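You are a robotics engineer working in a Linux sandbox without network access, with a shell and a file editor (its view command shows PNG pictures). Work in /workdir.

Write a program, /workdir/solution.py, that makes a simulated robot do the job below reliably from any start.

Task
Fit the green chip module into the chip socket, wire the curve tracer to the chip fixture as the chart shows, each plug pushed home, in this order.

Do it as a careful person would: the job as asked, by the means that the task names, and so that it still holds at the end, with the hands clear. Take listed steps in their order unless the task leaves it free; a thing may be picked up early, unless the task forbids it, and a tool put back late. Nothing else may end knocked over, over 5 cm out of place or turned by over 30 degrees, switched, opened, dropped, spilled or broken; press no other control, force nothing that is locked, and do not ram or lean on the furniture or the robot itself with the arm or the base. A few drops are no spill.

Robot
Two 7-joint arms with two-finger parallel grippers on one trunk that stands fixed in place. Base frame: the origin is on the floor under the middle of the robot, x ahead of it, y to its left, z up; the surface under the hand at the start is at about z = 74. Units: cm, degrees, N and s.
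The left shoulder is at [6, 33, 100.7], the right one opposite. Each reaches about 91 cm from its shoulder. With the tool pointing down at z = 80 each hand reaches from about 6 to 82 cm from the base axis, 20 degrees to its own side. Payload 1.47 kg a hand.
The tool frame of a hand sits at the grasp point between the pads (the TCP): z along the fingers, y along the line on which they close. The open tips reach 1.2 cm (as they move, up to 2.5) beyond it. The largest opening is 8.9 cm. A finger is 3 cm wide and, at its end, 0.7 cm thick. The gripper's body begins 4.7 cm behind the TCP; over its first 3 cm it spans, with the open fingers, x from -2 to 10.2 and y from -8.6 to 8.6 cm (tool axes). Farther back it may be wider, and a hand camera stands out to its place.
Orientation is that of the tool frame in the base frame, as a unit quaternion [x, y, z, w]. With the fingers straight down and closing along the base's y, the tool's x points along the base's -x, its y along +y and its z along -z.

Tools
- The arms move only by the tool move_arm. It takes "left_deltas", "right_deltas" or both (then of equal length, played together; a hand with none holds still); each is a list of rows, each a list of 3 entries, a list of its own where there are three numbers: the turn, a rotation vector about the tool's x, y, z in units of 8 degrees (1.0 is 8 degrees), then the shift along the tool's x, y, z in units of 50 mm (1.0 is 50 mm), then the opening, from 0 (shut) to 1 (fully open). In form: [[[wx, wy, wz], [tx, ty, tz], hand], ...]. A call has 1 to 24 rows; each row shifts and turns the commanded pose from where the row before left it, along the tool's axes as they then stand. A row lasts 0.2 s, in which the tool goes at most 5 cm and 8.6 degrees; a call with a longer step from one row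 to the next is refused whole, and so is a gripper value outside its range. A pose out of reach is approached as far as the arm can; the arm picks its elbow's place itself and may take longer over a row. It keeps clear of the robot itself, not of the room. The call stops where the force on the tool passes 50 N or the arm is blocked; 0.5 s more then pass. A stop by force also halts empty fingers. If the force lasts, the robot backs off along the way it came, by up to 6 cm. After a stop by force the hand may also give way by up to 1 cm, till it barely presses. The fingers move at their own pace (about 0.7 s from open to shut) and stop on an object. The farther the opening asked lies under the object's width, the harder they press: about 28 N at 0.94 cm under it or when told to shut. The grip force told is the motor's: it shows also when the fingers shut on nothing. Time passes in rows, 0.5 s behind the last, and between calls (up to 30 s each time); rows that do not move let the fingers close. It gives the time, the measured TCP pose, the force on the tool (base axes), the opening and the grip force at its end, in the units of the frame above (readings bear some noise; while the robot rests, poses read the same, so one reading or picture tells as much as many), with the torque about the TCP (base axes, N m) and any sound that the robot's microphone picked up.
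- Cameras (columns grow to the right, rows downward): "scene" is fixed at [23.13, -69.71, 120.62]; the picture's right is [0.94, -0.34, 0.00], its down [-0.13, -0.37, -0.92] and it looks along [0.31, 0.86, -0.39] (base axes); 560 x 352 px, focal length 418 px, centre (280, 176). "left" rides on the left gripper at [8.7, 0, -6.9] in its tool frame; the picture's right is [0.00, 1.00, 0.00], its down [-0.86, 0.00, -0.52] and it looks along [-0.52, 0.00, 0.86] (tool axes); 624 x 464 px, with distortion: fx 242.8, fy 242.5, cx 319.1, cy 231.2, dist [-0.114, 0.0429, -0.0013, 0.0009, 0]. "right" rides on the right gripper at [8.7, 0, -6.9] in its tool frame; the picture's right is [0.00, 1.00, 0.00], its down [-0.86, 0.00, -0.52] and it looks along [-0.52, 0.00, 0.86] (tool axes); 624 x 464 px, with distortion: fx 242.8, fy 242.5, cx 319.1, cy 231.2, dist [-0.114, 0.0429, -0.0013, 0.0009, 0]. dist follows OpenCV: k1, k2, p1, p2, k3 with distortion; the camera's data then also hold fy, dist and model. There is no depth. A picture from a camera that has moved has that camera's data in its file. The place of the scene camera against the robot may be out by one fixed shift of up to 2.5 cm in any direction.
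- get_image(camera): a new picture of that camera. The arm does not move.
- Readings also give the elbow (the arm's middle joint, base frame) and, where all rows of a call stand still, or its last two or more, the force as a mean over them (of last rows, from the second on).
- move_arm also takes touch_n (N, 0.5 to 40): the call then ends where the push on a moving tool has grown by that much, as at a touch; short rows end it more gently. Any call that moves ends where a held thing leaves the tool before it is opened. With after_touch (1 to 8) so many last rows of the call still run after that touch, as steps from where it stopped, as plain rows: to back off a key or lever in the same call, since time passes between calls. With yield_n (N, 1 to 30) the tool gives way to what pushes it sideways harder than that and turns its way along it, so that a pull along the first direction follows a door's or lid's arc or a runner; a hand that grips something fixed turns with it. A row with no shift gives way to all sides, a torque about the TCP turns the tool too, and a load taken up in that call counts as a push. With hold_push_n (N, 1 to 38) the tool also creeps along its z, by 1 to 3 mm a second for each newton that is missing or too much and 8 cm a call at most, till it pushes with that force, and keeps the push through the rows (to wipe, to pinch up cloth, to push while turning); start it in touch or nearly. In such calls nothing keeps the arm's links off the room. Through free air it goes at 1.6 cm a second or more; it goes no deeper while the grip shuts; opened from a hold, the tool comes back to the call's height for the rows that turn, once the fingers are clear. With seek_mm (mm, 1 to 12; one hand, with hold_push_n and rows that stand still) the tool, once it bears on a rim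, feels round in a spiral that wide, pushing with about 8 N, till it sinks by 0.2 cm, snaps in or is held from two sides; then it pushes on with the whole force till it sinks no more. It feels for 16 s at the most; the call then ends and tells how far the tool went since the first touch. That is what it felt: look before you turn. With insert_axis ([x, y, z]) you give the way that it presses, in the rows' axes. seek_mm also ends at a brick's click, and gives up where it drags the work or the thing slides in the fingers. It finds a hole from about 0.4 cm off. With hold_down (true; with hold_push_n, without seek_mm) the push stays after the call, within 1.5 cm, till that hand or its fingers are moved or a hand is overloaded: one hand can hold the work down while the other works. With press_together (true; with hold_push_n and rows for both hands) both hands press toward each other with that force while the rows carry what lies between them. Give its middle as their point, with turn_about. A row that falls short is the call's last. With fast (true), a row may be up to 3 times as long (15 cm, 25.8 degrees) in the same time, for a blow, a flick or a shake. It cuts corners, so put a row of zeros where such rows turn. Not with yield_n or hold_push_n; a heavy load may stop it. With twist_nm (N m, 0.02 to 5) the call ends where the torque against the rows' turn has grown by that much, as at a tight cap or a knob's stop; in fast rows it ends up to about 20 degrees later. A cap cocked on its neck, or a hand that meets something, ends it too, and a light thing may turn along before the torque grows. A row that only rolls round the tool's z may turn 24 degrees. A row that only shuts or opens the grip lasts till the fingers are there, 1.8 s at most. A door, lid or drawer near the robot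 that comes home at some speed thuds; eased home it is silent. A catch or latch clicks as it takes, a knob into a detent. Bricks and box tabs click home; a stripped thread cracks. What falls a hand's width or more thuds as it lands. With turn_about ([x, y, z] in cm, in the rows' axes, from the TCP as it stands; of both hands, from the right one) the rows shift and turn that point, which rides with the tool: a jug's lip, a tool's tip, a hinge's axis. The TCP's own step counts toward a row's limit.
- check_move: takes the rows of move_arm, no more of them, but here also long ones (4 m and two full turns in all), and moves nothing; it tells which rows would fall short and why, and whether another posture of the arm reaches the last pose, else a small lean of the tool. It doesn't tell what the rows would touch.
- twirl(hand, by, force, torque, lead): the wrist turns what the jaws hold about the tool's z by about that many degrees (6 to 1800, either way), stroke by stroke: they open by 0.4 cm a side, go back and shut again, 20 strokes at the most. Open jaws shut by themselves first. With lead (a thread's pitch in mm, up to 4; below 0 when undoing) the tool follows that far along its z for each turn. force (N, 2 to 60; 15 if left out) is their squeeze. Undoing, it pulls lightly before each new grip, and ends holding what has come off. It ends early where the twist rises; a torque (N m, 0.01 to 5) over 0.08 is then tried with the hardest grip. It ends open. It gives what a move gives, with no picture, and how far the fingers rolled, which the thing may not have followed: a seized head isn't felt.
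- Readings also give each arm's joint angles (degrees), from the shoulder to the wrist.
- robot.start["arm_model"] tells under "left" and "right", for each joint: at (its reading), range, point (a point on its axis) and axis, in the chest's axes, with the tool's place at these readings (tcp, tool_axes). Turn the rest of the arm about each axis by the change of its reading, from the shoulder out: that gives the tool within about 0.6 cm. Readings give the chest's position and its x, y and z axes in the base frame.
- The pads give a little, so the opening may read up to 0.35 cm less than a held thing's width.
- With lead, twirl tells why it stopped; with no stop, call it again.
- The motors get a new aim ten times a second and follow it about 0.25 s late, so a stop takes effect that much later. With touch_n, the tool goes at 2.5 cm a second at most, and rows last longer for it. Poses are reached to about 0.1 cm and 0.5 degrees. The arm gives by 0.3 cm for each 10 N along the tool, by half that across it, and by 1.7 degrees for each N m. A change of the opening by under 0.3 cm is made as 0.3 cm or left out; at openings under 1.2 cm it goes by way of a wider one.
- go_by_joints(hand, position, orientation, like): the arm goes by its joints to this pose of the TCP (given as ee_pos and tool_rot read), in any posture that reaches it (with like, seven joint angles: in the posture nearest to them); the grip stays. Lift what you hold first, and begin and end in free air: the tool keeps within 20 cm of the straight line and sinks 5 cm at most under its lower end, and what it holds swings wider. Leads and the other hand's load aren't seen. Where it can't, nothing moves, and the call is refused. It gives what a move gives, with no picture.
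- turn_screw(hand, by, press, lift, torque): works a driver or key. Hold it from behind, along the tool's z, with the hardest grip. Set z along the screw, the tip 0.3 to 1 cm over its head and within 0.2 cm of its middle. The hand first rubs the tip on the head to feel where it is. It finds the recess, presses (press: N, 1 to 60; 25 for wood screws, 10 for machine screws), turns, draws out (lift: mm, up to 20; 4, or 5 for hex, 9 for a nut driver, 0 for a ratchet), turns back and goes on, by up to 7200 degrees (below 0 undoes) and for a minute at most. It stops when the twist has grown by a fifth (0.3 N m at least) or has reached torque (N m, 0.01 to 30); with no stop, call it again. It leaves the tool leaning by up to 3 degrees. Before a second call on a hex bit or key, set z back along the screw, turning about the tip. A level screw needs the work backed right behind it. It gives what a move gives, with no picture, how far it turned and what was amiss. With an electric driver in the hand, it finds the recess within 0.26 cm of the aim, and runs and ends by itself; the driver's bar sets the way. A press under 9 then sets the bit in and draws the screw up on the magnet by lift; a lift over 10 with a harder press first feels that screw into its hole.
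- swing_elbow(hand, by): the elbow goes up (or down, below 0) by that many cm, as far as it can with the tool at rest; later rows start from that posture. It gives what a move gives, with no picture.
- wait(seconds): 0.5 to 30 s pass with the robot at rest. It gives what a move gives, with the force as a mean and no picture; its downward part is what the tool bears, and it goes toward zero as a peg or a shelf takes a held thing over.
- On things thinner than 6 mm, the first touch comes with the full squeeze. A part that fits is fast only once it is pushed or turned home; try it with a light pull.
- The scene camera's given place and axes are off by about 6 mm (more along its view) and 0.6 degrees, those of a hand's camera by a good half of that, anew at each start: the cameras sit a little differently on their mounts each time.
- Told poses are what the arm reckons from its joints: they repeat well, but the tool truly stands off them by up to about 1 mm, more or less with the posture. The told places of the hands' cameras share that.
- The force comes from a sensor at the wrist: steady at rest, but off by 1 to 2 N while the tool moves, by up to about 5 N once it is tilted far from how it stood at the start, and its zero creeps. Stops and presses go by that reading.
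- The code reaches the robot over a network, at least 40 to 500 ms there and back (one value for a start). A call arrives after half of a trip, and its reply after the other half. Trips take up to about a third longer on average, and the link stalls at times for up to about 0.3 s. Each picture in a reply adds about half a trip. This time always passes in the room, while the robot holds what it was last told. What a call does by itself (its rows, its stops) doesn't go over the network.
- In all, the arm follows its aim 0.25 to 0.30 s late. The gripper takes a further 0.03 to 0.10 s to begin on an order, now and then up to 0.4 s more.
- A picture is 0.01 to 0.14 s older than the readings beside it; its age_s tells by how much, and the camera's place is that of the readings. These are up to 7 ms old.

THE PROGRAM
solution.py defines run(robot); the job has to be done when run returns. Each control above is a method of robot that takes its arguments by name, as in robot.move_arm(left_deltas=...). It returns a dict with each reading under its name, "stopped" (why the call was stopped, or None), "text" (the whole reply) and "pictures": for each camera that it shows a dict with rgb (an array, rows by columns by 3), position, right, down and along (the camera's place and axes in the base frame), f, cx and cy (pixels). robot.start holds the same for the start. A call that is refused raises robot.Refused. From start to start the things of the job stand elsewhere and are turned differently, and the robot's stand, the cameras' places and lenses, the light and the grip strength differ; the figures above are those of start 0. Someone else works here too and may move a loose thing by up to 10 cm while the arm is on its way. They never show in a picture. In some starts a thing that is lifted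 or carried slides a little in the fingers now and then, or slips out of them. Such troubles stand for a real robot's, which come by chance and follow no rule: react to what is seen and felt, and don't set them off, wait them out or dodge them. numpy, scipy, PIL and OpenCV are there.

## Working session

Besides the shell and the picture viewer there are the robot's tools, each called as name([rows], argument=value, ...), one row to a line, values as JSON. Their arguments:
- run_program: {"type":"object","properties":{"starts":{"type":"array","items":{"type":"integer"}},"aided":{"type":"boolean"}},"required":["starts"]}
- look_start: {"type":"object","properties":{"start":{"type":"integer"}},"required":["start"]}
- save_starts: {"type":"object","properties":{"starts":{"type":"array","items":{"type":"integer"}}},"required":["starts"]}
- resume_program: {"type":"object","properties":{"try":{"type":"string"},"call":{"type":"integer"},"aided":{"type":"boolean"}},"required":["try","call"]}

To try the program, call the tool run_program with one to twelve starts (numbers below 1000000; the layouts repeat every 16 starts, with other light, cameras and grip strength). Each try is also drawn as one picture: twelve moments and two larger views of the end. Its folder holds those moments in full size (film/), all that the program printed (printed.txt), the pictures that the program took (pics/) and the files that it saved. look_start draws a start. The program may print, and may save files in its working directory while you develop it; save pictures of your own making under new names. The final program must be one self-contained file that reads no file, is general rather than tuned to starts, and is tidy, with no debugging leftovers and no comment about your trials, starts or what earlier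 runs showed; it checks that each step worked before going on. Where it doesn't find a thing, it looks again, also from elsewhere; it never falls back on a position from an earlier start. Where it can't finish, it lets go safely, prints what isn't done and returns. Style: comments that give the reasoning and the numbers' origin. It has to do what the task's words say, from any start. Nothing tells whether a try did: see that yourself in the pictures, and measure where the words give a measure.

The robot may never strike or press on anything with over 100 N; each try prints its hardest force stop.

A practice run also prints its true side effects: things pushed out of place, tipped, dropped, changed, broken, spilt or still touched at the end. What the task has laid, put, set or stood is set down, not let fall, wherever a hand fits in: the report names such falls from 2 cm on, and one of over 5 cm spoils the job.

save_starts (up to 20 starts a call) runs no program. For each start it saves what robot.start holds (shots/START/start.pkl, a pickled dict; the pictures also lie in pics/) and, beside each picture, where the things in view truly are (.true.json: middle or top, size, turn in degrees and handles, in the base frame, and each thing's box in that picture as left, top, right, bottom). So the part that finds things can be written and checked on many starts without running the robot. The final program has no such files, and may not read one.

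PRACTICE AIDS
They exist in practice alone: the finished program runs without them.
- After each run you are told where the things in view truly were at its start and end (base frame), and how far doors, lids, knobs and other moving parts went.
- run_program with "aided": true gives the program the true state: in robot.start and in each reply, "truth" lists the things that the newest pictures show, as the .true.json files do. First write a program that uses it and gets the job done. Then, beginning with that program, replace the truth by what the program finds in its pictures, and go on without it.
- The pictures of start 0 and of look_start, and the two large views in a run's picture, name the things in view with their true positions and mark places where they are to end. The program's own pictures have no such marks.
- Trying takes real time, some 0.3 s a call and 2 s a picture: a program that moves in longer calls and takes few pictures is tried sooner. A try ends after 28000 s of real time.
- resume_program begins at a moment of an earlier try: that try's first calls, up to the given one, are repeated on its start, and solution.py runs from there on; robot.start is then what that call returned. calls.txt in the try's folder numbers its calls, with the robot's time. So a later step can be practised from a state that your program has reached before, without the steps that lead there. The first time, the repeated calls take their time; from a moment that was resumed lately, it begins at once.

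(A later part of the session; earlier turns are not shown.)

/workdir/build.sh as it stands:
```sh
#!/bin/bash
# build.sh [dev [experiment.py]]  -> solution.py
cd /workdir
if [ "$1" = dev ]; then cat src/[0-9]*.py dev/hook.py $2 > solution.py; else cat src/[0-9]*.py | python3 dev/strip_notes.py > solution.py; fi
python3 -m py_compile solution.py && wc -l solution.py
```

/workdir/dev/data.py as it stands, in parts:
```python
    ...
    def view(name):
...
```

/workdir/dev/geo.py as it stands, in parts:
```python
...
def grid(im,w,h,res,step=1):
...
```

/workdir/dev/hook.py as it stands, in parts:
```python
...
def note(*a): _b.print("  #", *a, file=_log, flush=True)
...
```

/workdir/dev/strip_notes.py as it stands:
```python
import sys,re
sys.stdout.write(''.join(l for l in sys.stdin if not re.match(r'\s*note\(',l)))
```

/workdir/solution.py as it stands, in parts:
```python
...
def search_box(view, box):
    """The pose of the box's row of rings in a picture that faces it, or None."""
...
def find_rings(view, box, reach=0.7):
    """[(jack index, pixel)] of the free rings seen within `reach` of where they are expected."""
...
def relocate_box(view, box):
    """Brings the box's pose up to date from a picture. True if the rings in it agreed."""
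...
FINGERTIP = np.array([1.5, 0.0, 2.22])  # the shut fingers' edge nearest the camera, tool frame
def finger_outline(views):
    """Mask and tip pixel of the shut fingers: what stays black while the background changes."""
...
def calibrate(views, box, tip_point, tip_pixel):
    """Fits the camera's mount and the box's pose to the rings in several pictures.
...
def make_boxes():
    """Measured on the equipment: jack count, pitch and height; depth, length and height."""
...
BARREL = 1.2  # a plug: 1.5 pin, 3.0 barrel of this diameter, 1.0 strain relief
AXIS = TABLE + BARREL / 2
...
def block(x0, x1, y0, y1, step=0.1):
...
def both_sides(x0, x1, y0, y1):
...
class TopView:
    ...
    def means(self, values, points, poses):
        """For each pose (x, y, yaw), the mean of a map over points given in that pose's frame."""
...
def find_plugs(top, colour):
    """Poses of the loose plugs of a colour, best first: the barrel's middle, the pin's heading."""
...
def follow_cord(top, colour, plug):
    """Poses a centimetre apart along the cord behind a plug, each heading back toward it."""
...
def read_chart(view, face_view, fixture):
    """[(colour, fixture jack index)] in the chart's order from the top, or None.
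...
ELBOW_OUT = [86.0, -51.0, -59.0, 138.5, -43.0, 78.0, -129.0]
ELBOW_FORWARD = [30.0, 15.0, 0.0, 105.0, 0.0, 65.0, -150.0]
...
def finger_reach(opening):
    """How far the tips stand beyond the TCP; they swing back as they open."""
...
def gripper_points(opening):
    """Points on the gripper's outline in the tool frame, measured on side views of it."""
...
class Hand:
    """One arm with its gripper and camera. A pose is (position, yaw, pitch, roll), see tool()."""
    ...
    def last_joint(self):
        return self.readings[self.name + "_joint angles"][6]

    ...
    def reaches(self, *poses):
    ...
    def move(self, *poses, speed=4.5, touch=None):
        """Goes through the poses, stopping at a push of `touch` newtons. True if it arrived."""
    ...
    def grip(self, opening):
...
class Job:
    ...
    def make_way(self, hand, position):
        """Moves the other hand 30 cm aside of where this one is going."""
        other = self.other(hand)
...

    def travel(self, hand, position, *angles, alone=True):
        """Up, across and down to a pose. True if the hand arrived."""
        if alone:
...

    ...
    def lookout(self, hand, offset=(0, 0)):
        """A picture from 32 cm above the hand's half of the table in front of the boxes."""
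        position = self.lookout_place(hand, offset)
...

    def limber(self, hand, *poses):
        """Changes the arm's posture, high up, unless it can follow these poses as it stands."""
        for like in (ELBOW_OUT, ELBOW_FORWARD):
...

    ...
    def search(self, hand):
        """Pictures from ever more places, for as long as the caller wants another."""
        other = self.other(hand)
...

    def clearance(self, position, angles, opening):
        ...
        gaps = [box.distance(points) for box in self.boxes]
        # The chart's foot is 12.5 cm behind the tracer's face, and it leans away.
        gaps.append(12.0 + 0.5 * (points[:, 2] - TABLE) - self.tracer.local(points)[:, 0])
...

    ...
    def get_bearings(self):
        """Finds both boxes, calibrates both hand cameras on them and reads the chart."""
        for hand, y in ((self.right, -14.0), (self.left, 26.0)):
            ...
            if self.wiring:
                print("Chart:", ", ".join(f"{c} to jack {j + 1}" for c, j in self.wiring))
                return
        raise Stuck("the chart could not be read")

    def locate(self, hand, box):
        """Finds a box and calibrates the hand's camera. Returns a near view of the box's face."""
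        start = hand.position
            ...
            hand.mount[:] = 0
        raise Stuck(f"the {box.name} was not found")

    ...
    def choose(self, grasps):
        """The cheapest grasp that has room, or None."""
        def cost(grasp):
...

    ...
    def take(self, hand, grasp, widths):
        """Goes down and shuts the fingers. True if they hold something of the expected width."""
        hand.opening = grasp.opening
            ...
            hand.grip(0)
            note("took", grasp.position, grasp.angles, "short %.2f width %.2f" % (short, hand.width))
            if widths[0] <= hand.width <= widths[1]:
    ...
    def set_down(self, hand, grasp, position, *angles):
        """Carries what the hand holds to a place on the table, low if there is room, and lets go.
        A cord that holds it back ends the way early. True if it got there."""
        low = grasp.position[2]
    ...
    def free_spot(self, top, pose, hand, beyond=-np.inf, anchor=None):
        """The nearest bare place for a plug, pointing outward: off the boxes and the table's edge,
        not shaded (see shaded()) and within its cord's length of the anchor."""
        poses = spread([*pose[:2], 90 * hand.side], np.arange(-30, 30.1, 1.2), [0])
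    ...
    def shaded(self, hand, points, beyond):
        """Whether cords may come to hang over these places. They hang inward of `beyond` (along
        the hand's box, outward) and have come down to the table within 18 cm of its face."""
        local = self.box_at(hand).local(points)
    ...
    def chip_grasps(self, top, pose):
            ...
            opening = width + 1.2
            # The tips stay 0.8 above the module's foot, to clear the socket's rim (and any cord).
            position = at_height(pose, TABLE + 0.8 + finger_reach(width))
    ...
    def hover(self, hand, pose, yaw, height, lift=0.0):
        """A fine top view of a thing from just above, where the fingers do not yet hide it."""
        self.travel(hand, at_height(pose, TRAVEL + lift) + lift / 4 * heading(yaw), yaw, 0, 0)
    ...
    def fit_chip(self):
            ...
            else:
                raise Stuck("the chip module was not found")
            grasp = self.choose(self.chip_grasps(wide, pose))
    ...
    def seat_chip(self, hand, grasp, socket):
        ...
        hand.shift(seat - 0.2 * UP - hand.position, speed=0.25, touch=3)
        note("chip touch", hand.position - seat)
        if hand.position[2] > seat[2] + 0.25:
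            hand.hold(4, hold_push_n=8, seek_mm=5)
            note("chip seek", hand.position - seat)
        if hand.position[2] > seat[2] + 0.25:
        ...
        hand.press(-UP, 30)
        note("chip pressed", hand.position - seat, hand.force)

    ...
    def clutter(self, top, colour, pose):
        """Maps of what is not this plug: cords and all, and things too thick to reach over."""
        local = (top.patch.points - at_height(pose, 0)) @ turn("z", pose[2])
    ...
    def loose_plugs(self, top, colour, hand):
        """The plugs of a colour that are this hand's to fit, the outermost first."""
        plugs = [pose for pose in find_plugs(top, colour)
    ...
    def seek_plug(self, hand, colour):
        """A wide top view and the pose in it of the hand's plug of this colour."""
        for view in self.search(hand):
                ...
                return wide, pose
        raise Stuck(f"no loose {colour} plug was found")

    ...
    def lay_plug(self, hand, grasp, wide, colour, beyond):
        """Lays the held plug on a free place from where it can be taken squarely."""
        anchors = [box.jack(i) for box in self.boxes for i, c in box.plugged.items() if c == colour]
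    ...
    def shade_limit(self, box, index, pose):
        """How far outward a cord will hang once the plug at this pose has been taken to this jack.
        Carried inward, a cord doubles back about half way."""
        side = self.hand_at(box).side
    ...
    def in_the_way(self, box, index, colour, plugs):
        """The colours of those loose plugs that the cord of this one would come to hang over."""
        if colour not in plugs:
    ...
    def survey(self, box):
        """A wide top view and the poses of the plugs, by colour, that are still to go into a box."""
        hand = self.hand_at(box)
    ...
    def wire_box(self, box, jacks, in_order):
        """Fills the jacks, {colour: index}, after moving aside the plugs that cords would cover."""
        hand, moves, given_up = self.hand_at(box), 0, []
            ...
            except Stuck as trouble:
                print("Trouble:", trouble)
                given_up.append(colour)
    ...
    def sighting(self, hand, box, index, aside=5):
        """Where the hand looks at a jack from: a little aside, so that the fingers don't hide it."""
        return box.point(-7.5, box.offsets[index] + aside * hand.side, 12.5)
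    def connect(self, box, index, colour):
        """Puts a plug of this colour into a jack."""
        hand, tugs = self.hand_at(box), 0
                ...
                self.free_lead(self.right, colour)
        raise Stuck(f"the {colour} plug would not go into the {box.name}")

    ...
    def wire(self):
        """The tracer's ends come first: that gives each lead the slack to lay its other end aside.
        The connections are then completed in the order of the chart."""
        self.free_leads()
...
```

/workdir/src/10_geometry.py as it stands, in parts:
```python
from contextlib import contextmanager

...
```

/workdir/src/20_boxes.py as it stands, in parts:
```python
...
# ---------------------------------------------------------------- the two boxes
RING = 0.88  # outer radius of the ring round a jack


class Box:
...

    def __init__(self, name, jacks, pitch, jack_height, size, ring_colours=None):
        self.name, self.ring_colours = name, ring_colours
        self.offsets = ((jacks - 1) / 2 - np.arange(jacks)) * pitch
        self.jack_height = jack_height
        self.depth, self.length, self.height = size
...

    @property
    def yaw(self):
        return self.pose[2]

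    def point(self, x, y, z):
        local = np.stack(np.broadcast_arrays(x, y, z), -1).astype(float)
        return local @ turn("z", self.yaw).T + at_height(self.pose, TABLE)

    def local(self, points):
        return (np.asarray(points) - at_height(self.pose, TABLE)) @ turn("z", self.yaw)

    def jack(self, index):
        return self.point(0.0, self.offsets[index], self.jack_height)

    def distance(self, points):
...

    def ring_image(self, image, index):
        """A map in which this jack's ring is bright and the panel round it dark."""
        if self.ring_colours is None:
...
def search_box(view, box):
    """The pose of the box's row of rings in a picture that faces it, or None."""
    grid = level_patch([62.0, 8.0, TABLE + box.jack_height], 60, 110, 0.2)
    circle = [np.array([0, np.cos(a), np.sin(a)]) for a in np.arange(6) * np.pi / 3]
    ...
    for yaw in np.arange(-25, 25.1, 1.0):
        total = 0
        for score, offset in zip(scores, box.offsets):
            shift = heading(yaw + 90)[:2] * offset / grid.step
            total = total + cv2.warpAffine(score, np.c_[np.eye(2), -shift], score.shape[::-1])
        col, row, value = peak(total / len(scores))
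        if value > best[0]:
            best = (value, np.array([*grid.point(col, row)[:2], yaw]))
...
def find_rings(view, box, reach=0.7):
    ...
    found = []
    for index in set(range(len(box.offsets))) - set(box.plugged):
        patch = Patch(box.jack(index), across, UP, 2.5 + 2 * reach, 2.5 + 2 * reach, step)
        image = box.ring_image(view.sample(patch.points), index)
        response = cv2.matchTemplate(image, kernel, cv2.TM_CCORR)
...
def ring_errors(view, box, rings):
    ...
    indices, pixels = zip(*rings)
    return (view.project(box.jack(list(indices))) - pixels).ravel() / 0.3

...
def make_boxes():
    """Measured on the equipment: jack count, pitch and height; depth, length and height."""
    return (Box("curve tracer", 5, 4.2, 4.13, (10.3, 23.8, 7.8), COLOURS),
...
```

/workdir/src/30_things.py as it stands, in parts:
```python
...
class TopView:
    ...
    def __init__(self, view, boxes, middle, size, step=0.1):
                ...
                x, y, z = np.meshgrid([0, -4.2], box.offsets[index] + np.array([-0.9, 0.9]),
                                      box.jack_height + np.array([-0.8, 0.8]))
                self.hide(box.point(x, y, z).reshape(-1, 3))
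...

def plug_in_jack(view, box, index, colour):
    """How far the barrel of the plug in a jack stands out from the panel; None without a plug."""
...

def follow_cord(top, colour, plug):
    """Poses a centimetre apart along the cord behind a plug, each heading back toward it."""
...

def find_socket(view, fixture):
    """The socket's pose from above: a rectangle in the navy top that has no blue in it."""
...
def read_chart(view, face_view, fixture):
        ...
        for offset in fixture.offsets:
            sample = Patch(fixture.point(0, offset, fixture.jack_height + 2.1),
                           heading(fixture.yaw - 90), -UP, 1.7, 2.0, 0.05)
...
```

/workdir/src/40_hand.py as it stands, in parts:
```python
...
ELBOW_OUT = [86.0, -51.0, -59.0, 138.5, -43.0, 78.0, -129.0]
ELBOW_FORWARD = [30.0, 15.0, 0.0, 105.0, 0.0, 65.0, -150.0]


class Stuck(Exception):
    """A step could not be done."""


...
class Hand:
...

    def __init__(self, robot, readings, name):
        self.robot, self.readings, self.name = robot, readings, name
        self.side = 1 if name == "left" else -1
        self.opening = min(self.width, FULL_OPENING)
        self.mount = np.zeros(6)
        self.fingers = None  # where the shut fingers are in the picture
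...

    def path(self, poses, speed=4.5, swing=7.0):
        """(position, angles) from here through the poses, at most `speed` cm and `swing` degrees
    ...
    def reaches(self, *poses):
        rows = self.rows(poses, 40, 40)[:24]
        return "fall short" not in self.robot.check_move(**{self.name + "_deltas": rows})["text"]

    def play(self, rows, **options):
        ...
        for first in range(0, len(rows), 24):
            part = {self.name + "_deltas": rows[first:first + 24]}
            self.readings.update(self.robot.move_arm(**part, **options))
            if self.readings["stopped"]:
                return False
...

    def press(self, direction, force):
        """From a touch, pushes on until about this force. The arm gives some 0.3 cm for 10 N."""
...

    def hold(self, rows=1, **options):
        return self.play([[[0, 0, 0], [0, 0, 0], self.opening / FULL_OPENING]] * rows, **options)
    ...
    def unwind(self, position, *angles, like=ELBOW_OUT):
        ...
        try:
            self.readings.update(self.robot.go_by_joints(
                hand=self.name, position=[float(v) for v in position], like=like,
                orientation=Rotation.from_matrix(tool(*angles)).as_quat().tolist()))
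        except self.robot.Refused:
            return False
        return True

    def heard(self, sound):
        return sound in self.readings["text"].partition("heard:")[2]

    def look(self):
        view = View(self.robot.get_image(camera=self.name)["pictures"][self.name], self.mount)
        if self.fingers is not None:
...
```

```bash
cd /workdir; cp -r src v/src_013; python3 - <<'EOF'
import re
p='src/40_hand.py'; s=open(p).read()
s=s.replace('''class Stuck(Exception):
    """A step could not be done."""
''','''SOFT, HARD = 20.0, 35.0  # N for each cm of push asked: the arm's stiffness lies between these


class Stuck(Exception):
    """A step could not be done."""


class Link:
    """The way to the robot. It keeps the latest readings and counts the snaps that were heard."""

    def __init__(self, robot):
        self.robot, self.readings, self.snaps = robot, dict(robot.start), 0

    def ask(self, control, **arguments):
        reply = getattr(self.robot, control)(**arguments)
        self.snaps += "snap" in reply["text"].partition("heard:")[2]
        return reply

    def do(self, control, **arguments):
        self.readings.update(self.ask(control, **arguments))
''').replace('''ELBOW_FORWARD = [30.0, 15.0, 0.0, 105.0, 0.0, 65.0, -150.0]


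SOFT''','''ELBOW_FORWARD = [30.0, 15.0, 0.0, 105.0, 0.0, 65.0, -150.0]
SOFT''')
s=s.replace('''    def __init__(self, robot, readings, name):
        self.robot, self.readings, self.name = robot, readings, name
        self.side = 1 if name == "left" else -1
        self.opening = min(self.width, FULL_OPENING)
''','''    def __init__(self, link, name):
        self.link, self.readings, self.name = link, link.readings, name
        self.side = 1 if name == "left" else -1
        self.shoulder = np.array([6.0, 33.0 * self.side, 100.7])
        self.opening = min(self.width, FULL_OPENING)
        self.zero = np.zeros(3)  # what the force sensor reads while nothing touches
''')
s=s.replace('''    @property
    def force(self):
        return np.array(self.readings[self.name + "_contact_force"], float)
''','''    @property
    def load(self):
        return self.readings[self.name + "_contact_force"] - self.zero

    def tare(self):
        self.zero = self.zero + self.load
''')
s=s.replace('''    def path(self, poses''','''    def lean(self, position):
        """How many degrees the hand has to lean toward its shoulder to get to a place with room to
        spare. Upright it reaches 73 cm at z = 80, less higher up, and a degree adds 0.4 cm."""
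        stretch = np.hypot(*(position - self.shoulder)[:2]) + 0.25 * (position[2] - 80)
        return float(np.clip(3 * (stretch - 70), 0, 20))

    def path(self, poses''')
s=s.replace('''self.robot.check_move(**{self.name + "_deltas": rows})["text"]''','''self.link.ask("check_move", **{self.name + "_deltas": rows})["text"]''')
s=s.replace('''            part = {self.name + "_deltas": rows[first:first + 24]}
            self.readings.update(self.robot.move_arm(**part, **options))
''','''            self.link.do("move_arm", **{self.name + "_deltas": rows[first:first + 24]}, **options)
''')
a=s.index("    def press(self"); b=s.index("    def hold(self")
s=s[:a]+'''    def press(self, load):
        """From a touch, pushes on until the tool bears about this load."""
        for _ in range(10):
            lacking = load - self.load
            size = np.linalg.norm(lacking)
            if size < 4 or not self.shift(-lacking * min(1 / HARD, 0.6 / size), speed=0.3):
                break

    def feel_along(self, step):
        """A step that also gives way to the sideways load. The arm yields askew to a push, by half
        as much across it as along it, which would soon wedge a pin in its hole."""
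        sideways = self.load - step * (self.load @ step) / (step @ step)
        return self.shift(step + np.clip(sideways / SOFT, -0.3, 0.3), speed=0.2)

'''+s[b:]
s=s.replace('''            self.readings.update(self.robot.go_by_joints(
                hand=self.name, position=[float(v) for v in position], like=like,
                orientation=Rotation.from_matrix(tool(*angles)).as_quat().tolist()))
        except self.robot.Refused:
            return False
        return True

    def heard(self, sound):
        return sound in self.readings["text"].partition("heard:")[2]
''','''            self.link.do("go_by_joints", hand=self.name, position=[float(v) for v in position], like=like,
                         orientation=Rotation.from_matrix(tool(*angles)).as_quat().tolist())
        except self.link.robot.Refused:
            return False
        return True
''')
s=s.replace('''View(self.robot.get_image(camera=self.name)["pictures"][self.name], self.mount)''','''View(self.link.ask("get_image", camera=self.name)["pictures"][self.name], self.mount)''')
open(p,'w').write(s)

p='src/20_boxes.py'; s=open(p).read()
s=s.replace('''RING = 0.88  # outer radius of the ring round a jack
''','''RING = 0.88  # outer radius of the ring round a jack
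JACK_HEIGHT = 4.2  # of the holes' axes, above the table
''')
s=s.replace("jack_height, size, ring_colours","ring_height, size, ring_colours").replace("self.jack_height = jack_height","self.ring_height = ring_height")
s=s.replace('''    def jack(self, index):
        return self.point(0.0, self.offsets[index], self.jack_height)
''','''    @property
    def free(self):
        return [index for index in range(len(self.offsets)) if index not in self.plugged]

    def ring(self, index):
        return self.point(0.0, self.offsets[index], self.ring_height)

    def jack(self, index):
        return self.point(0.0, self.offsets[index], JACK_HEIGHT)
''')
s=s.replace("TABLE + box.jack_height], 60","TABLE + box.ring_height], 60")
s=s.replace("for index in set(range(len(box.offsets))) - set(box.plugged):\n        patch = Patch(box.jack(index)","for index in box.free:\n        patch = Patch(box.ring(index)")
s=s.replace("view.project(box.jack(list(indices)))","view.project(box.ring(list(indices)))")
s=s.replace('''        total = 0
        for score, offset in zip(scores, box.offsets):
            shift = heading(yaw + 90)[:2] * offset / grid.step
            total = total + cv2.warpAffine(score, np.c_[np.eye(2), -shift], score.shape[::-1])
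        col, row, value = peak(total / len(scores))
''','''        total = 0
        for index in box.free:
            shift = heading(yaw + 90)[:2] * box.offsets[index] / grid.step
            total = total + cv2.warpAffine(scores[index], np.c_[np.eye(2), -shift], seen.shape[::-1])
        col, row, value = peak(total / len(box.free))
''').replace("The pose of the box's row of rings in","The pose of the box's row of free rings in")
s=s.replace("jack count, pitch and height; depth","jack count, pitch, rings' height; depth")
s=s.replace('''    def ring_image(self, image, index):
        """A map in which this jack's ring is bright and the panel round it dark."""''','''    def ring_image(self, image):
        """A map in which the rings are bright and the panel round them dark."""''').replace("box.ring_image(view.sample(patch.points), index)","box.ring_image(view.sample(patch.points))")
open(p,'w').write(s)

p='src/30_things.py'; s=open(p).read()
s=s.replace("box.jack_height + np.array([-0.8, 0.8])","JACK_HEIGHT + np.array([-0.8, 0.8])").replace("fixture.jack_height + 2.1","fixture.ring_height + 2.1")
a=s.index("def plug_in_jack"); b=s.index("def follow_cord")
s=s[:a]+'''def stand_out(view, box, index, colour):
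    """How far the barrel of the plug in a jack stands out from the panel; None without a plug."""
    patch = level_patch(box.jack(index) - 3 * heading(box.yaw), 7, 3, 0.05, box.yaw)
    own = colour_maps(view.sample(patch.points), 0.8)[colour]
    x, y = patch.u[0] - 3, np.abs(patch.v[:, 0])
    if own[y < 0.3][:, (x > -2.6) & (x < -1.4)].mean() < 0.6:
        return None
    # The barrel ends where the colour no longer reaches the sides of the strain relief.
    flanks = own[(y > 0.35) & (y < 0.6)].mean(0)
    step = np.convolve(flanks, np.repeat([1, -1], 14), "same")
    return -x[np.argmax(step * (x > -5.2) * (x < -2.2))]


'''+s[b:]
s=s.replace('''def find_socket(view, fixture):''','''def chip_in_socket(view, fixture):
    """Whether the module's green upper face lies squarely over the socket, at the seated height."""
    middle = fixture.point(SOCKET_BACK, 0, fixture.height + CHIP[2])
    top = TopView(view, [], middle, (12, 12), 0.05)
    green, start = top.maps["green"], [*middle[:2], fixture.yaw]
    pose, score = top.fit([(green, border(CHIP[:2] / 2, -0.3, 0), 1.0),
                           (green, border(CHIP[:2] / 2, 0.3, 0.6), -1.0)],
                          spread(start, np.arange(-3, 4) * 0.2, [0]))
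    note("chip seated?", score, pose - start)
    return score > 0.5 and np.hypot(*(pose - start)[:2]) < 0.6


def chip_on_fixture(view, fixture):
    """A top view of the fixture and the pose of the module if it lies there, else None."""
    top = TopView(view, [], fixture.point(fixture.depth / 2, 0, fixture.height + CHIP[2] / 2), (16, 34), 0.08)
    top.seen &= fixture.distance(top.patch.points) < 1.6
    return top, find_chip(top)


def find_socket(view, fixture):''')
open(p,'w').write(s)
EOF
grep -n "jack_height" src/*
```

```text
src/50_job.py:103:                gaps.append((column - [2.3, 0.7, box.jack_height + 0.7]).max(1))
```

```bash
cd /workdir; cat > src/45_insertion.py <<'EOF'
# ---------------------------------------------------------------- pushing a plug home
GRIP_BACK = 0.6  # the TCP behind the barrel's middle: the pads then stop 0.6 short of the panel
GRIP_ABOVE = 2.05  # and above its axis: the fingertips then reach 0.4 past it
PIN_TIP = 3.0  # the pin's tip ahead of the barrel's middle
PIN = 1.5
PLUG_OPENING = 2.2  # the open fingers still fit between plugs in neighbouring jacks


class Insertion:
    """A held plug on its way into a jack. Depths are those of the pin's tip past the panel.

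    Only the snap tells that it is home: a box may slide away under less than the plug needs.
    """

    def __init__(self, hand, box, index, below):
        self.hand, self.jack, self.ahead = hand, box.jack(index), heading(box.yaw)
        self.tip = np.array([-GRIP_BACK - PIN_TIP, 0, below])
        self.snaps = hand.link.snaps

    def shift_to(self, depth):
        return self.jack + depth * self.ahead - self.hand.position - self.hand.axes @ self.tip

    @property
    def depth(self):
        return -self.shift_to(0) @ self.ahead

    @property
    def push(self):
        return -self.hand.load @ self.ahead

    @property
    def home(self):
        return self.hand.link.snaps > self.snaps

    def enter(self, angles):
        """Brings the pin into the mouth of the jack, by feel if need be. True if it is in."""
        ready = self.jack - 2.4 * self.ahead - tool(*angles) @ self.tip
        if not self.hand.move((ready + 4 * UP, *angles), (ready,), speed=2):
            return False
        # Short steps, all forward, take up the joints' play and leave the aim within a millimetre.
        for stand_off in (-1.4, -0.6):
            self.hand.shift(self.shift_to(stand_off))
        self.hand.tare()
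        note("aim error", self.shift_to(self.depth))
        self.hand.shift(self.shift_to(0.55), speed=0.2, touch=4)
        note("touch at %.2f" % self.depth, self.shift_to(self.depth), self.hand.load)
        self.push_on(0.6, 6)
        if self.depth < 0.5 and not self.home:
            self.hand.hold(4, hold_push_n=8, seek_mm=5, insert_axis=[-1, 0, 0])
            note("seek to %.2f" % self.depth, self.shift_to(self.depth))
        return self.depth >= 0.5

    def push_on(self, deepest, hardest):
        """Pushes in short steps until the snap, this depth or this force."""
        for _ in range(16):
            if self.home or self.depth > deepest or self.push > hardest:
                return
            if not self.hand.feel_along(0.3 * self.ahead):
                return

    def finish(self):
        """Lets go of a plug that is home or holds fast, and draws out any other."""
        note("home", self.home, "depth %.2f" % self.depth, self.hand.load, self.shift_to(self.depth))
        for _ in range(12):
            if self.home or self.push < -12:
                break
            if self.depth < -0.3:
                self.hand.shift(min(-2.4 - self.depth, 0) * self.ahead)
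                return
            self.hand.feel_along(-0.5 * self.ahead)
        # Easing off by too little is safer than by too much: a plug may pull out at 5 N.
        self.hand.shift(self.hand.load / HARD)
        self.hand.grip(PLUG_OPENING)


EOF
cat > src/50_job.py <<'EOF'
# ---------------------------------------------------------------- the job
TRAVEL = 87.0  # TCP height at which the fingertips clear the boxes and the fitted module
CORD = 49.0
TUG = 6.0  # N: more than a lead drags with, less than moves a box


class Grasp:
    """A way to take hold: the fingers are to come to rest within `widths`, `along` centimetres
    behind the thing's middle. A `square` grasp is exact enough to fit the thing as it is held."""

    def __init__(self, cost, position, angles, opening, widths, square=False, along=0.0):
        self.cost, self.position, self.angles = cost, position, angles
        self.opening, self.widths, self.square, self.along = opening, widths, square, along

    def held_by(self, hand):
        return hand.opening == 0 and self.widths[0] <= hand.width <= self.widths[1]


class Job:
    def __init__(self, robot):
        link = Link(robot)
        self.hands = self.left, self.right = Hand(link, "left"), Hand(link, "right")
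        self.boxes = self.tracer, self.fixture = make_boxes()
        self.wiring = None
        self.chip_fitted = False
        self.failed = []  # grasps that came to nothing, so that they are not simply repeated
        self.phantoms = []  # what looked like a plug from afar and was none

    # ------------------------------------------------------------ getting about
    def hand_at(self, box):
        return self.left if box is self.tracer else self.right

    def box_at(self, hand):
        return self.tracer if hand is self.left else self.fixture

    def other(self, hand):
        return self.right if hand is self.left else self.left

    def make_way(self, hand, position):
        """Moves the other hand 30 cm aside of where this one is going."""
        other = self.other(hand)
        lacking = 30 - hand.side * (position[1] - other.position[1])
        if lacking > 1:
            aside = at_height(other.position - [0, hand.side * lacking, 0], max(other.position[2], 95))
            other.move((at_height(other.position, aside[2]),), (aside,))

    def travel(self, hand, position, *angles, alone=True):
        """Up, across and down to a pose. True if the hand arrived."""
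        if alone:
            self.make_way(hand, position)
        height = max(TRAVEL, position[2])
        poses = [(at_height(hand.position, TRAVEL),)] if hand.position[2] < TRAVEL - 1 else []
        poses += [(at_height(position, height), *angles)]
        poses += [(position,)] if position[2] < height else []
        if hand.move(*poses):
            return True
        # Falling short without a stop means that this posture has run into a joint's end.
        return not hand.readings["stopped"] and height > 94 and hand.unwind(position, *angles)

    def lookout_place(self, hand, offset=(0, 0)):
        return self.box_at(hand).point(offset[0] - 11, offset[1] + 8 * hand.side, 25.5)

    def lookout(self, hand, offset=(0, 0)):
        """A picture from 32 cm above the hand's half of the table in front of the boxes."""
        position = self.lookout_place(hand, offset)
        hand.opening = min(hand.opening, PLUG_OPENING)
        if np.linalg.norm(hand.position - position) > 1.5 or np.abs(hand.angles).max() > 3:
            self.travel(hand, position, 0)
        return hand.look()

    def limber(self, hand, *poses):
        """Changes the arm's posture, high up, unless it can follow these poses as it stands."""
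        for like in (ELBOW_OUT, ELBOW_FORWARD):
            if hand.reaches(*poses):
                return
            note("limber", like[0], hand.readings[hand.name + "_joint angles"])
            self.travel(hand, self.lookout_place(hand), 0)
            hand.unwind(self.lookout_place(hand), 0, like=like)

    def table_view(self, view, height=AXIS):
        return TopView(view, self.boxes, at_height(view.origin + [8, 0, 0], height), (48, 64))

    def search(self, hand):
        """Pictures from ever more places, for as long as the caller wants another."""
        other = self.other(hand)
        for viewer, offset in ((hand, (0, 0)), (hand, (3, 17 * hand.side)), (hand, (-4, -18 * hand.side)),
                               (other, (0, 0)), (hand, (14, 19 * hand.side)), (hand, (-8, 8 * hand.side)),
                               (other, (3, 17 * other.side)), (other, (14, 19 * other.side))):
            yield self.lookout(viewer, offset)

    def hover(self, hand, pose, yaw, height, lift=0.0):
        """A fine top view of a thing from just above, where the fingers do not yet hide it."""
        self.travel(hand, at_height(pose, TRAVEL + lift) + lift / 4 * heading(yaw), yaw)
        return TopView(hand.look(), self.boxes, at_height(pose, height), (28, 28), 0.06)

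    def clearance(self, position, angles, opening):
        """How far the gripper would stay from the boxes, the chart and what has been fitted."""
        points = position + gripper_points(opening) @ tool(*angles).T
        gaps = [box.distance(points) for box in self.boxes]
        # The chart's foot is 12.5 cm behind the tracer's face, and it leans away.
        gaps.append(12.0 + 0.5 * (points[:, 2] - TABLE) - self.tracer.local(points)[:, 0])
        if self.chip_fitted:
            module = np.abs(self.fixture.local(points) - [SOCKET_BACK, 0, 0])
            gaps.append((module - [2.2, 1.8, self.fixture.height + 2]).max(1))
        for box in self.boxes:
            for index in box.plugged:
                column = np.abs(box.local(points) - [-2.3, box.offsets[index], 0])
                gaps.append((column - [2.3, 0.7, JACK_HEIGHT + 0.7]).max(1))
        return np.min(gaps)

    # ------------------------------------------------------------ finding the boxes
    def get_bearings(self):
        """Finds both boxes, calibrates both hand cameras on them and reads the chart."""
        for hand, y in ((self.right, -14.0), (self.left, 26.0)):
            hand.grip(0)
            hand.unwind([36.0, y, 96.0], 0, 35)
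        faces = {box: self.locate(self.hand_at(box), box) for box in self.boxes}
        for x, y, z in ((-6, -8, 33), (-3, -16, 31), (-9, 0, 35), (0, -10, 29)):
            self.travel(self.right, self.fixture.point(x, y, z), 0, 45)
            self.wiring = read_chart(self.right.look(), faces[self.fixture], self.fixture)
            if self.wiring:
                print("Chart:", ", ".join(f"{c} to jack {j + 1}" for c, j in self.wiring))
                return
        raise Stuck("the chart could not be read")

    def locate(self, hand, box):
        """Finds a box and calibrates the hand's camera. Returns a near view of the box's face."""
        start = hand.position
        for offset in ((0, 0, 0), (4, -12, 0), (4, 10, 0), (10, 0, -3), (-4, 0, 4)):
            if any(offset):
                self.travel(hand, start + offset, 0, 35)
            views, tip = [hand.look()], hand.position + hand.axes @ FINGERTIP
            box.pose = search_box(views[0], box)
            if box.pose is None:
                continue
            for x, y, z, pitch in ((-8.5, 0, 14, 35), (-7.5, 5, 13, 0), (-11, 8, 25.5, 0)):
                self.travel(hand, box.point(x, y * hand.side, z), 0, pitch)
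                views.append(hand.look())
            hand.fingers, tip_pixel = finger_outline(views)
            for view in views:
                hand.mask(view)
            miss = calibrate(views, box, tip, tip_pixel)
            note(box.name, box.pose, "mount", hand.mount[:3], np.degrees(hand.mount[3:]), "miss", miss)
            if miss < 0.5 and len(find_rings(views[1], box)) == len(box.offsets):
                return views[1]
            hand.mount[:] = 0
        raise Stuck(f"the {box.name} was not found")

    def find_again(self, box):
        """Searches anew for a box that is no longer where it was seen."""
        hand, before = self.hand_at(box), box.pose
        self.travel(hand, box.point(-20, 0, 22), 0, 35)
        view = hand.look()
        if len(box.free) >= 3 and not relocate_box(view, box):
            box.pose = search_box(view, box)
            if box.pose is None or not relocate_box(view, box):
                box.pose = before
        note("find again", box.name, box.pose - before)

    # ------------------------------------------------------------ handling in general
    def choose(self, grasps):
        """The cheapest grasp that has room, or None."""
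        def cost(grasp):
            return grasp.cost + 1.5 * sum(np.linalg.norm(grasp.position - old.position) < 0.6
                                          and abs(wrap(grasp.angles[0] - old.angles[0])) < 20
                                          for old in self.failed)

        for grasp in sorted(grasps, key=cost):
            if self.clearance(grasp.position, grasp.angles, grasp.opening) > 0.3:
                return grasp
        return None

    def take(self, hand, grasp):
        """Goes down and shuts the fingers. True if they hold something of the expected width."""
        hand.opening = grasp.opening
        if self.travel(hand, grasp.position + 2.4 * UP, *grasp.angles):
            hand.shift(grasp.position + 1.6 * UP - hand.position)
            hand.shift(grasp.position - hand.position, speed=0.4, touch=4)
        short = np.linalg.norm(hand.position - grasp.position)
        note("take", grasp.position, grasp.angles, "short %.2f" % short)
        if short < 0.45:
            if hand.readings["stopped"]:
                hand.shift(0.1 * UP)  # off whatever lies under a fingertip
            hand.grip(0)
            if grasp.held_by(hand):
                grasp.square &= hand.position[2] - grasp.position[2] < 0.25
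                grasp.position = hand.position
                return True
            hand.grip(grasp.opening)
        self.failed.append(grasp)
        return False

    def set_down(self, hand, grasp, position, *angles):
        """Carries what the hand holds to a place on the table, low if there is room, and lets go.
        A cord that holds it back ends the way early."""
        low = grasp.position[2]
        for height in (low + 3.5, max(TRAVEL - 1, hand.position[2])):
            poses = (at_height(hand.position, height),), (at_height(position, height), *angles)
            if min(self.clearance(*pose, 1.2) for pose in hand.path(poses, 1.5)) > 0.25:
                break
        self.make_way(hand, position)
        hand.move(*poses, touch=TUG)
        for _ in range(10):
            if self.clearance(at_height(hand.position, low), hand.angles, grasp.opening) > 0.2:
                break
            hand.shift(-2 * heading(self.tracer.yaw), touch=TUG)
        hand.shift((low + 1.2 - hand.position[2]) * UP)
        hand.shift((low - 0.1 - hand.position[2]) * UP, speed=0.4, touch=3)
        hand.grip(grasp.opening)

    def free_spot(self, top, pose, hand, beyond=-np.inf, anchor=None):
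        """The nearest bare place for a plug, pointing outward: off the boxes and the table's edge,
        not shaded (see shaded()) and within its cord's length of the anchor."""
        poses = spread([*pose[:2], 90 * hand.side], np.arange(-30, 30.1, 1.2), [0])
        points = np.c_[poses[:, :2], np.full(len(poses), AXIS)]
        bulky = cv2.morphologyEx((1 - top.bare) * top.seen, cv2.MORPH_OPEN, disc(0.8 / top.patch.step))
        cost = np.linalg.norm(poses[:, :2] - pose[:2], axis=1)
        cost += 400 * (1 - top.means(top.bare, block(-3, 3.5, -2.3, 2.3, 0.2), poses))
        cost += 40 * (1 - top.means(top.bare, block(-6, 6, -4.5, 4.5, 0.4), poses))
        cost += 100 * top.means(bulky, block(-14, -4, -2, 2, 0.4), poses)  # plugs that its cord would cover
        cost += 100 * (np.min([box.distance(points) for box in self.boxes], 0) < 7.5)
        cost += 100 * (np.abs(self.tracer.local(points)[:, 0] + 14) > 10)  # the table ends at -27
        cost += 40 * self.shaded(hand, points, beyond + 1.5)
        if anchor is not None:
            cost += 10 * np.maximum(np.linalg.norm(points - anchor, axis=1) - (CORD - 3), 0)
        return poses[np.argmin(cost)]

    def shaded(self, hand, points, beyond):
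        """Whether cords may come to hang over these places. They hang inward of `beyond` (along
        the hand's box, outward) and have come down to the table within 18 cm of its face."""
        local = self.box_at(hand).local(points)
        return (hand.side * local[..., 1] < beyond) & (local[..., 0] > -18)

    def rake(self, hand, parts):
        """Draws a thing away from a box with the shut fingers. Of its parts, [(point, radius)], they
        hook the first behind which they fit; failing that they drag one from above."""
        def gap(point):
            return min(box.distance(point) for box in self.boxes)

        for point, radius in sorted(parts, key=lambda part: gap(part[0]) < 1.4 + 2 * part[1]):
            out = np.array([gap(point + 0.1 * axis) - gap(point) for axis in np.eye(3)]) * [1, 1, 0]
            out /= np.linalg.norm(out) + 1e-9
            # The lowest edge of the slanted fingertips comes down between box and thing.
            behind = min(1.1 + radius, gap(point) - 1.5)
            edge = at_height(point - behind * out, TABLE + 0.08)
            for roll in range(20, 46, 5):
                angles = (bearing(out) - 90 * hand.side, 0, -roll * hand.side)
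                position = edge - tool(*angles) @ [0, 0.7 * hand.side, finger_reach(0)]
                if 0.6 < gap(point) < 5.5 and self.clearance(position, angles, 0) > 0.2:
                    note("rake", point, "gap", gap(point), radius, angles)
                    hand.opening = 0
                    self.travel(hand, position + 2 * UP, *angles)
                    if not hand.shift(position - hand.position, speed=0.4, touch=3):
                        hand.shift(0.1 * UP)
                    hand.shift(out * (6.4 - gap(edge + UP)), speed=0.5, touch=12)
                    hand.shift(1.5 * UP - 0.5 * out)
                    return True
        return False

    @contextmanager
    def held_down(self, box, spots, force):
        """Meanwhile the other hand bears on the box's top, at the first of these spots (behind the
        face, toward that hand) that it can reach. It leans away, to leave room and to gain reach."""
        hand = self.other(self.hand_at(box))
        lookout, hand.opening = self.lookout_place(hand), 0
        self.travel(hand, lookout, 0, alone=False)
        hand.unwind(lookout, 0, like=ELBOW_FORWARD)
        spots = [box.point(back, hand.side * min(near, box.length / 2 - 1.3), box.height) for back, near in spots]
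        for spot, share in product(spots, (0, 0.5, 1)):
            angles = (180 + (1 - share) * (box.yaw - 80 * hand.side) + share * bearing(spot - hand.shoulder), -50)
            place = spot - tool(*angles) @ [-1.5, 0, finger_reach(0)]  # the tips' lower edge touches
            poses = (lookout, *angles), (place + 6 * UP,), (place + 1.2 * UP,)
            if hand.reaches(*poses, (place - 1.5 * UP + 1.5 * heading(box.yaw),)):
                if hand.move(*poses):
                    hand.tare()
                    hand.shift(place - 0.5 * UP - hand.position, speed=0.3, touch=4)
                    hand.press(force * UP)
                break
        note("held down", box.local(hand.position + hand.axes @ [-1.5, 0, 2.48]), hand.angles, hand.load)
        try:
            yield hand
        finally:
            hand.move((hand.position + 6 * UP,), (lookout,), (lookout, 0))
            hand.unwind(lookout, 0)

    # ------------------------------------------------------------ the chip module
    def chip_grasps(self, top, pose, lean):
        """Ways to take the module. If the hand has to lean at the socket, it leans so here too."""
        floor, clutter = top.patch.middle[2] - CHIP[2] / 2, 1 - top.bare
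        outline = block(-2.2, 2.2, -1.6, 1.6, 9)[[0, 1, 3, 2]] @ turn("z", pose[2]).T[:2] + at_height(pose, 0)
        cv2.fillConvexPoly(clutter, np.round(top.patch.cell(outline)).astype(np.int32), 0)
        for twist in range(0, 360, 15):
            square = floor < TABLE + 1 and twist % (180 if lean else 90) == 0
            angles = (pose[2] + twist, lean * square, 0)
            width = np.abs(heading(twist)[:2]) @ CHIP[1::-1]
            # The tips stay 0.8 above the module's foot, to clear the socket's rim (and any cord).
            tips = at_height(pose, floor + 0.8 + 1.2 * np.sin(np.radians(angles[1])))
            touched = top.means(clutter, both_sides(-1.5, 1.5, width / 2 + 0.3, width / 2 + 1.4),
                                [*pose[:2], angles[0]])[0]
            cost = (2 * (not square) + (twist % 90 != 0) + 0.5 * (twist % 180 != 0) + 4 * touched
                    + abs(wrap(-angles[0], -10) - 80) / 150)
            yield Grasp(cost, tips - finger_reach(width) * tool(*angles)[:, 2], angles, width + 1.2,
                        (width - 0.3, width + 0.15) if square else (1.3, 4.5), square)

    def socket_view(self):
        place = self.fixture.point(SOCKET_BACK, 0, 21)
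        self.travel(self.right, place, self.fixture.yaw, self.right.lean(place))
        return self.right.look()

    def fit_chip(self):
        hand, fixture = self.right, self.fixture
        self.chip_fitted, pressed = False, False
        for _ in range(8):
            view = self.socket_view()
            if pressed and chip_in_socket(view, fixture):
                self.chip_fitted = True
                return
            top, pose = chip_on_fixture(view, fixture)
            if pose is not None:
                self.take_chip_down(hand, top, pose)
                continue
            socket = find_socket(view, fixture)
            if socket is None:
                self.find_again(fixture)
                socket = fixture.point(SOCKET_BACK, 0, 0)
            pressed = self.fetch_chip(hand, at_height(socket, TABLE + fixture.height))
        raise Stuck("the chip module would not go into its socket")

    def take_chip_down(self, hand, top, pose):
        """Puts a module that has come to lie on the fixture back on the table, to be taken afresh."""
        grasp = self.choose(self.chip_grasps(top, pose, 0))
        spot = self.free_spot(self.table_view(self.lookout(hand)), self.fixture.point(-10, -14, 0), hand)
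        note("chip on fixture", pose, spot)
        if grasp is not None and self.take(hand, grasp):
            hand.shift(2 * UP)
            grasp.position -= self.fixture.height * UP
            self.set_down(hand, grasp, spot, -60)

    def fetch_chip(self, hand, socket):
        """One try at bringing the module from the table into the socket. True if it went down."""
        middle, lean = TABLE + CHIP[2] / 2, hand.lean(socket + 4.5 * UP)
        for view in self.search(hand):
            wide = self.table_view(view, middle)
            pose = find_chip(wide)
            if pose is not None:
                break
        else:
            raise Stuck("the chip module was not found")
        grasp = self.choose(self.chip_grasps(wide, pose, lean))
        yaw = grasp.angles[0] if grasp else -90
        above = at_height(pose, TRAVEL)
        self.limber(hand, (above, yaw), (at_height(pose, 77),), (above,),
                    (at_height(socket, TRAVEL), self.fixture.yaw - wrap(yaw - pose[2]) % 180, lean))
        top = self.hover(hand, pose, yaw, middle, 2)
        pose = find_chip(top)
        note("chip", pose, "socket", self.fixture.local(socket), "lean", lean)
        if pose is None:
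            return False
        grasp = self.choose(self.chip_grasps(top, pose, lean))
        if grasp is None:
            self.rake(hand, [(at_height(pose, middle), CHIP[1] / 2)])
        elif self.take(hand, grasp):
            if grasp.square:
                return self.seat_chip(hand, grasp, pose, socket)
            self.set_down(hand, grasp, self.free_spot(wide, pose, hand), -60)
        return False

    def seat_chip(self, hand, grasp, pose, socket):
        angles = (self.fixture.yaw - round(grasp.angles[0] - pose[2]) % 180, grasp.angles[1])
        # The fingers have centred the module between them, so only two of its offsets are left.
        held = (at_height(pose, TABLE) - hand.position) @ hand.axes * [1, 0, 1]
        seat = socket - tool(*angles) @ held
        hand.move((at_height(hand.position, seat[2] + 2),), (seat + 2 * UP, *angles), speed=3)
        if not grasp.held_by(hand):
            return False
        hand.move((seat + 1.3 * UP, *angles))
        hand.shift(seat + 0.9 * UP - hand.position)
        hand.tare()
        hand.shift(seat - 0.2 * UP - hand.position, speed=0.25, touch=3)
        note("chip touch", hand.position - seat)
        if hand.position[2] > seat[2] + 0.2:
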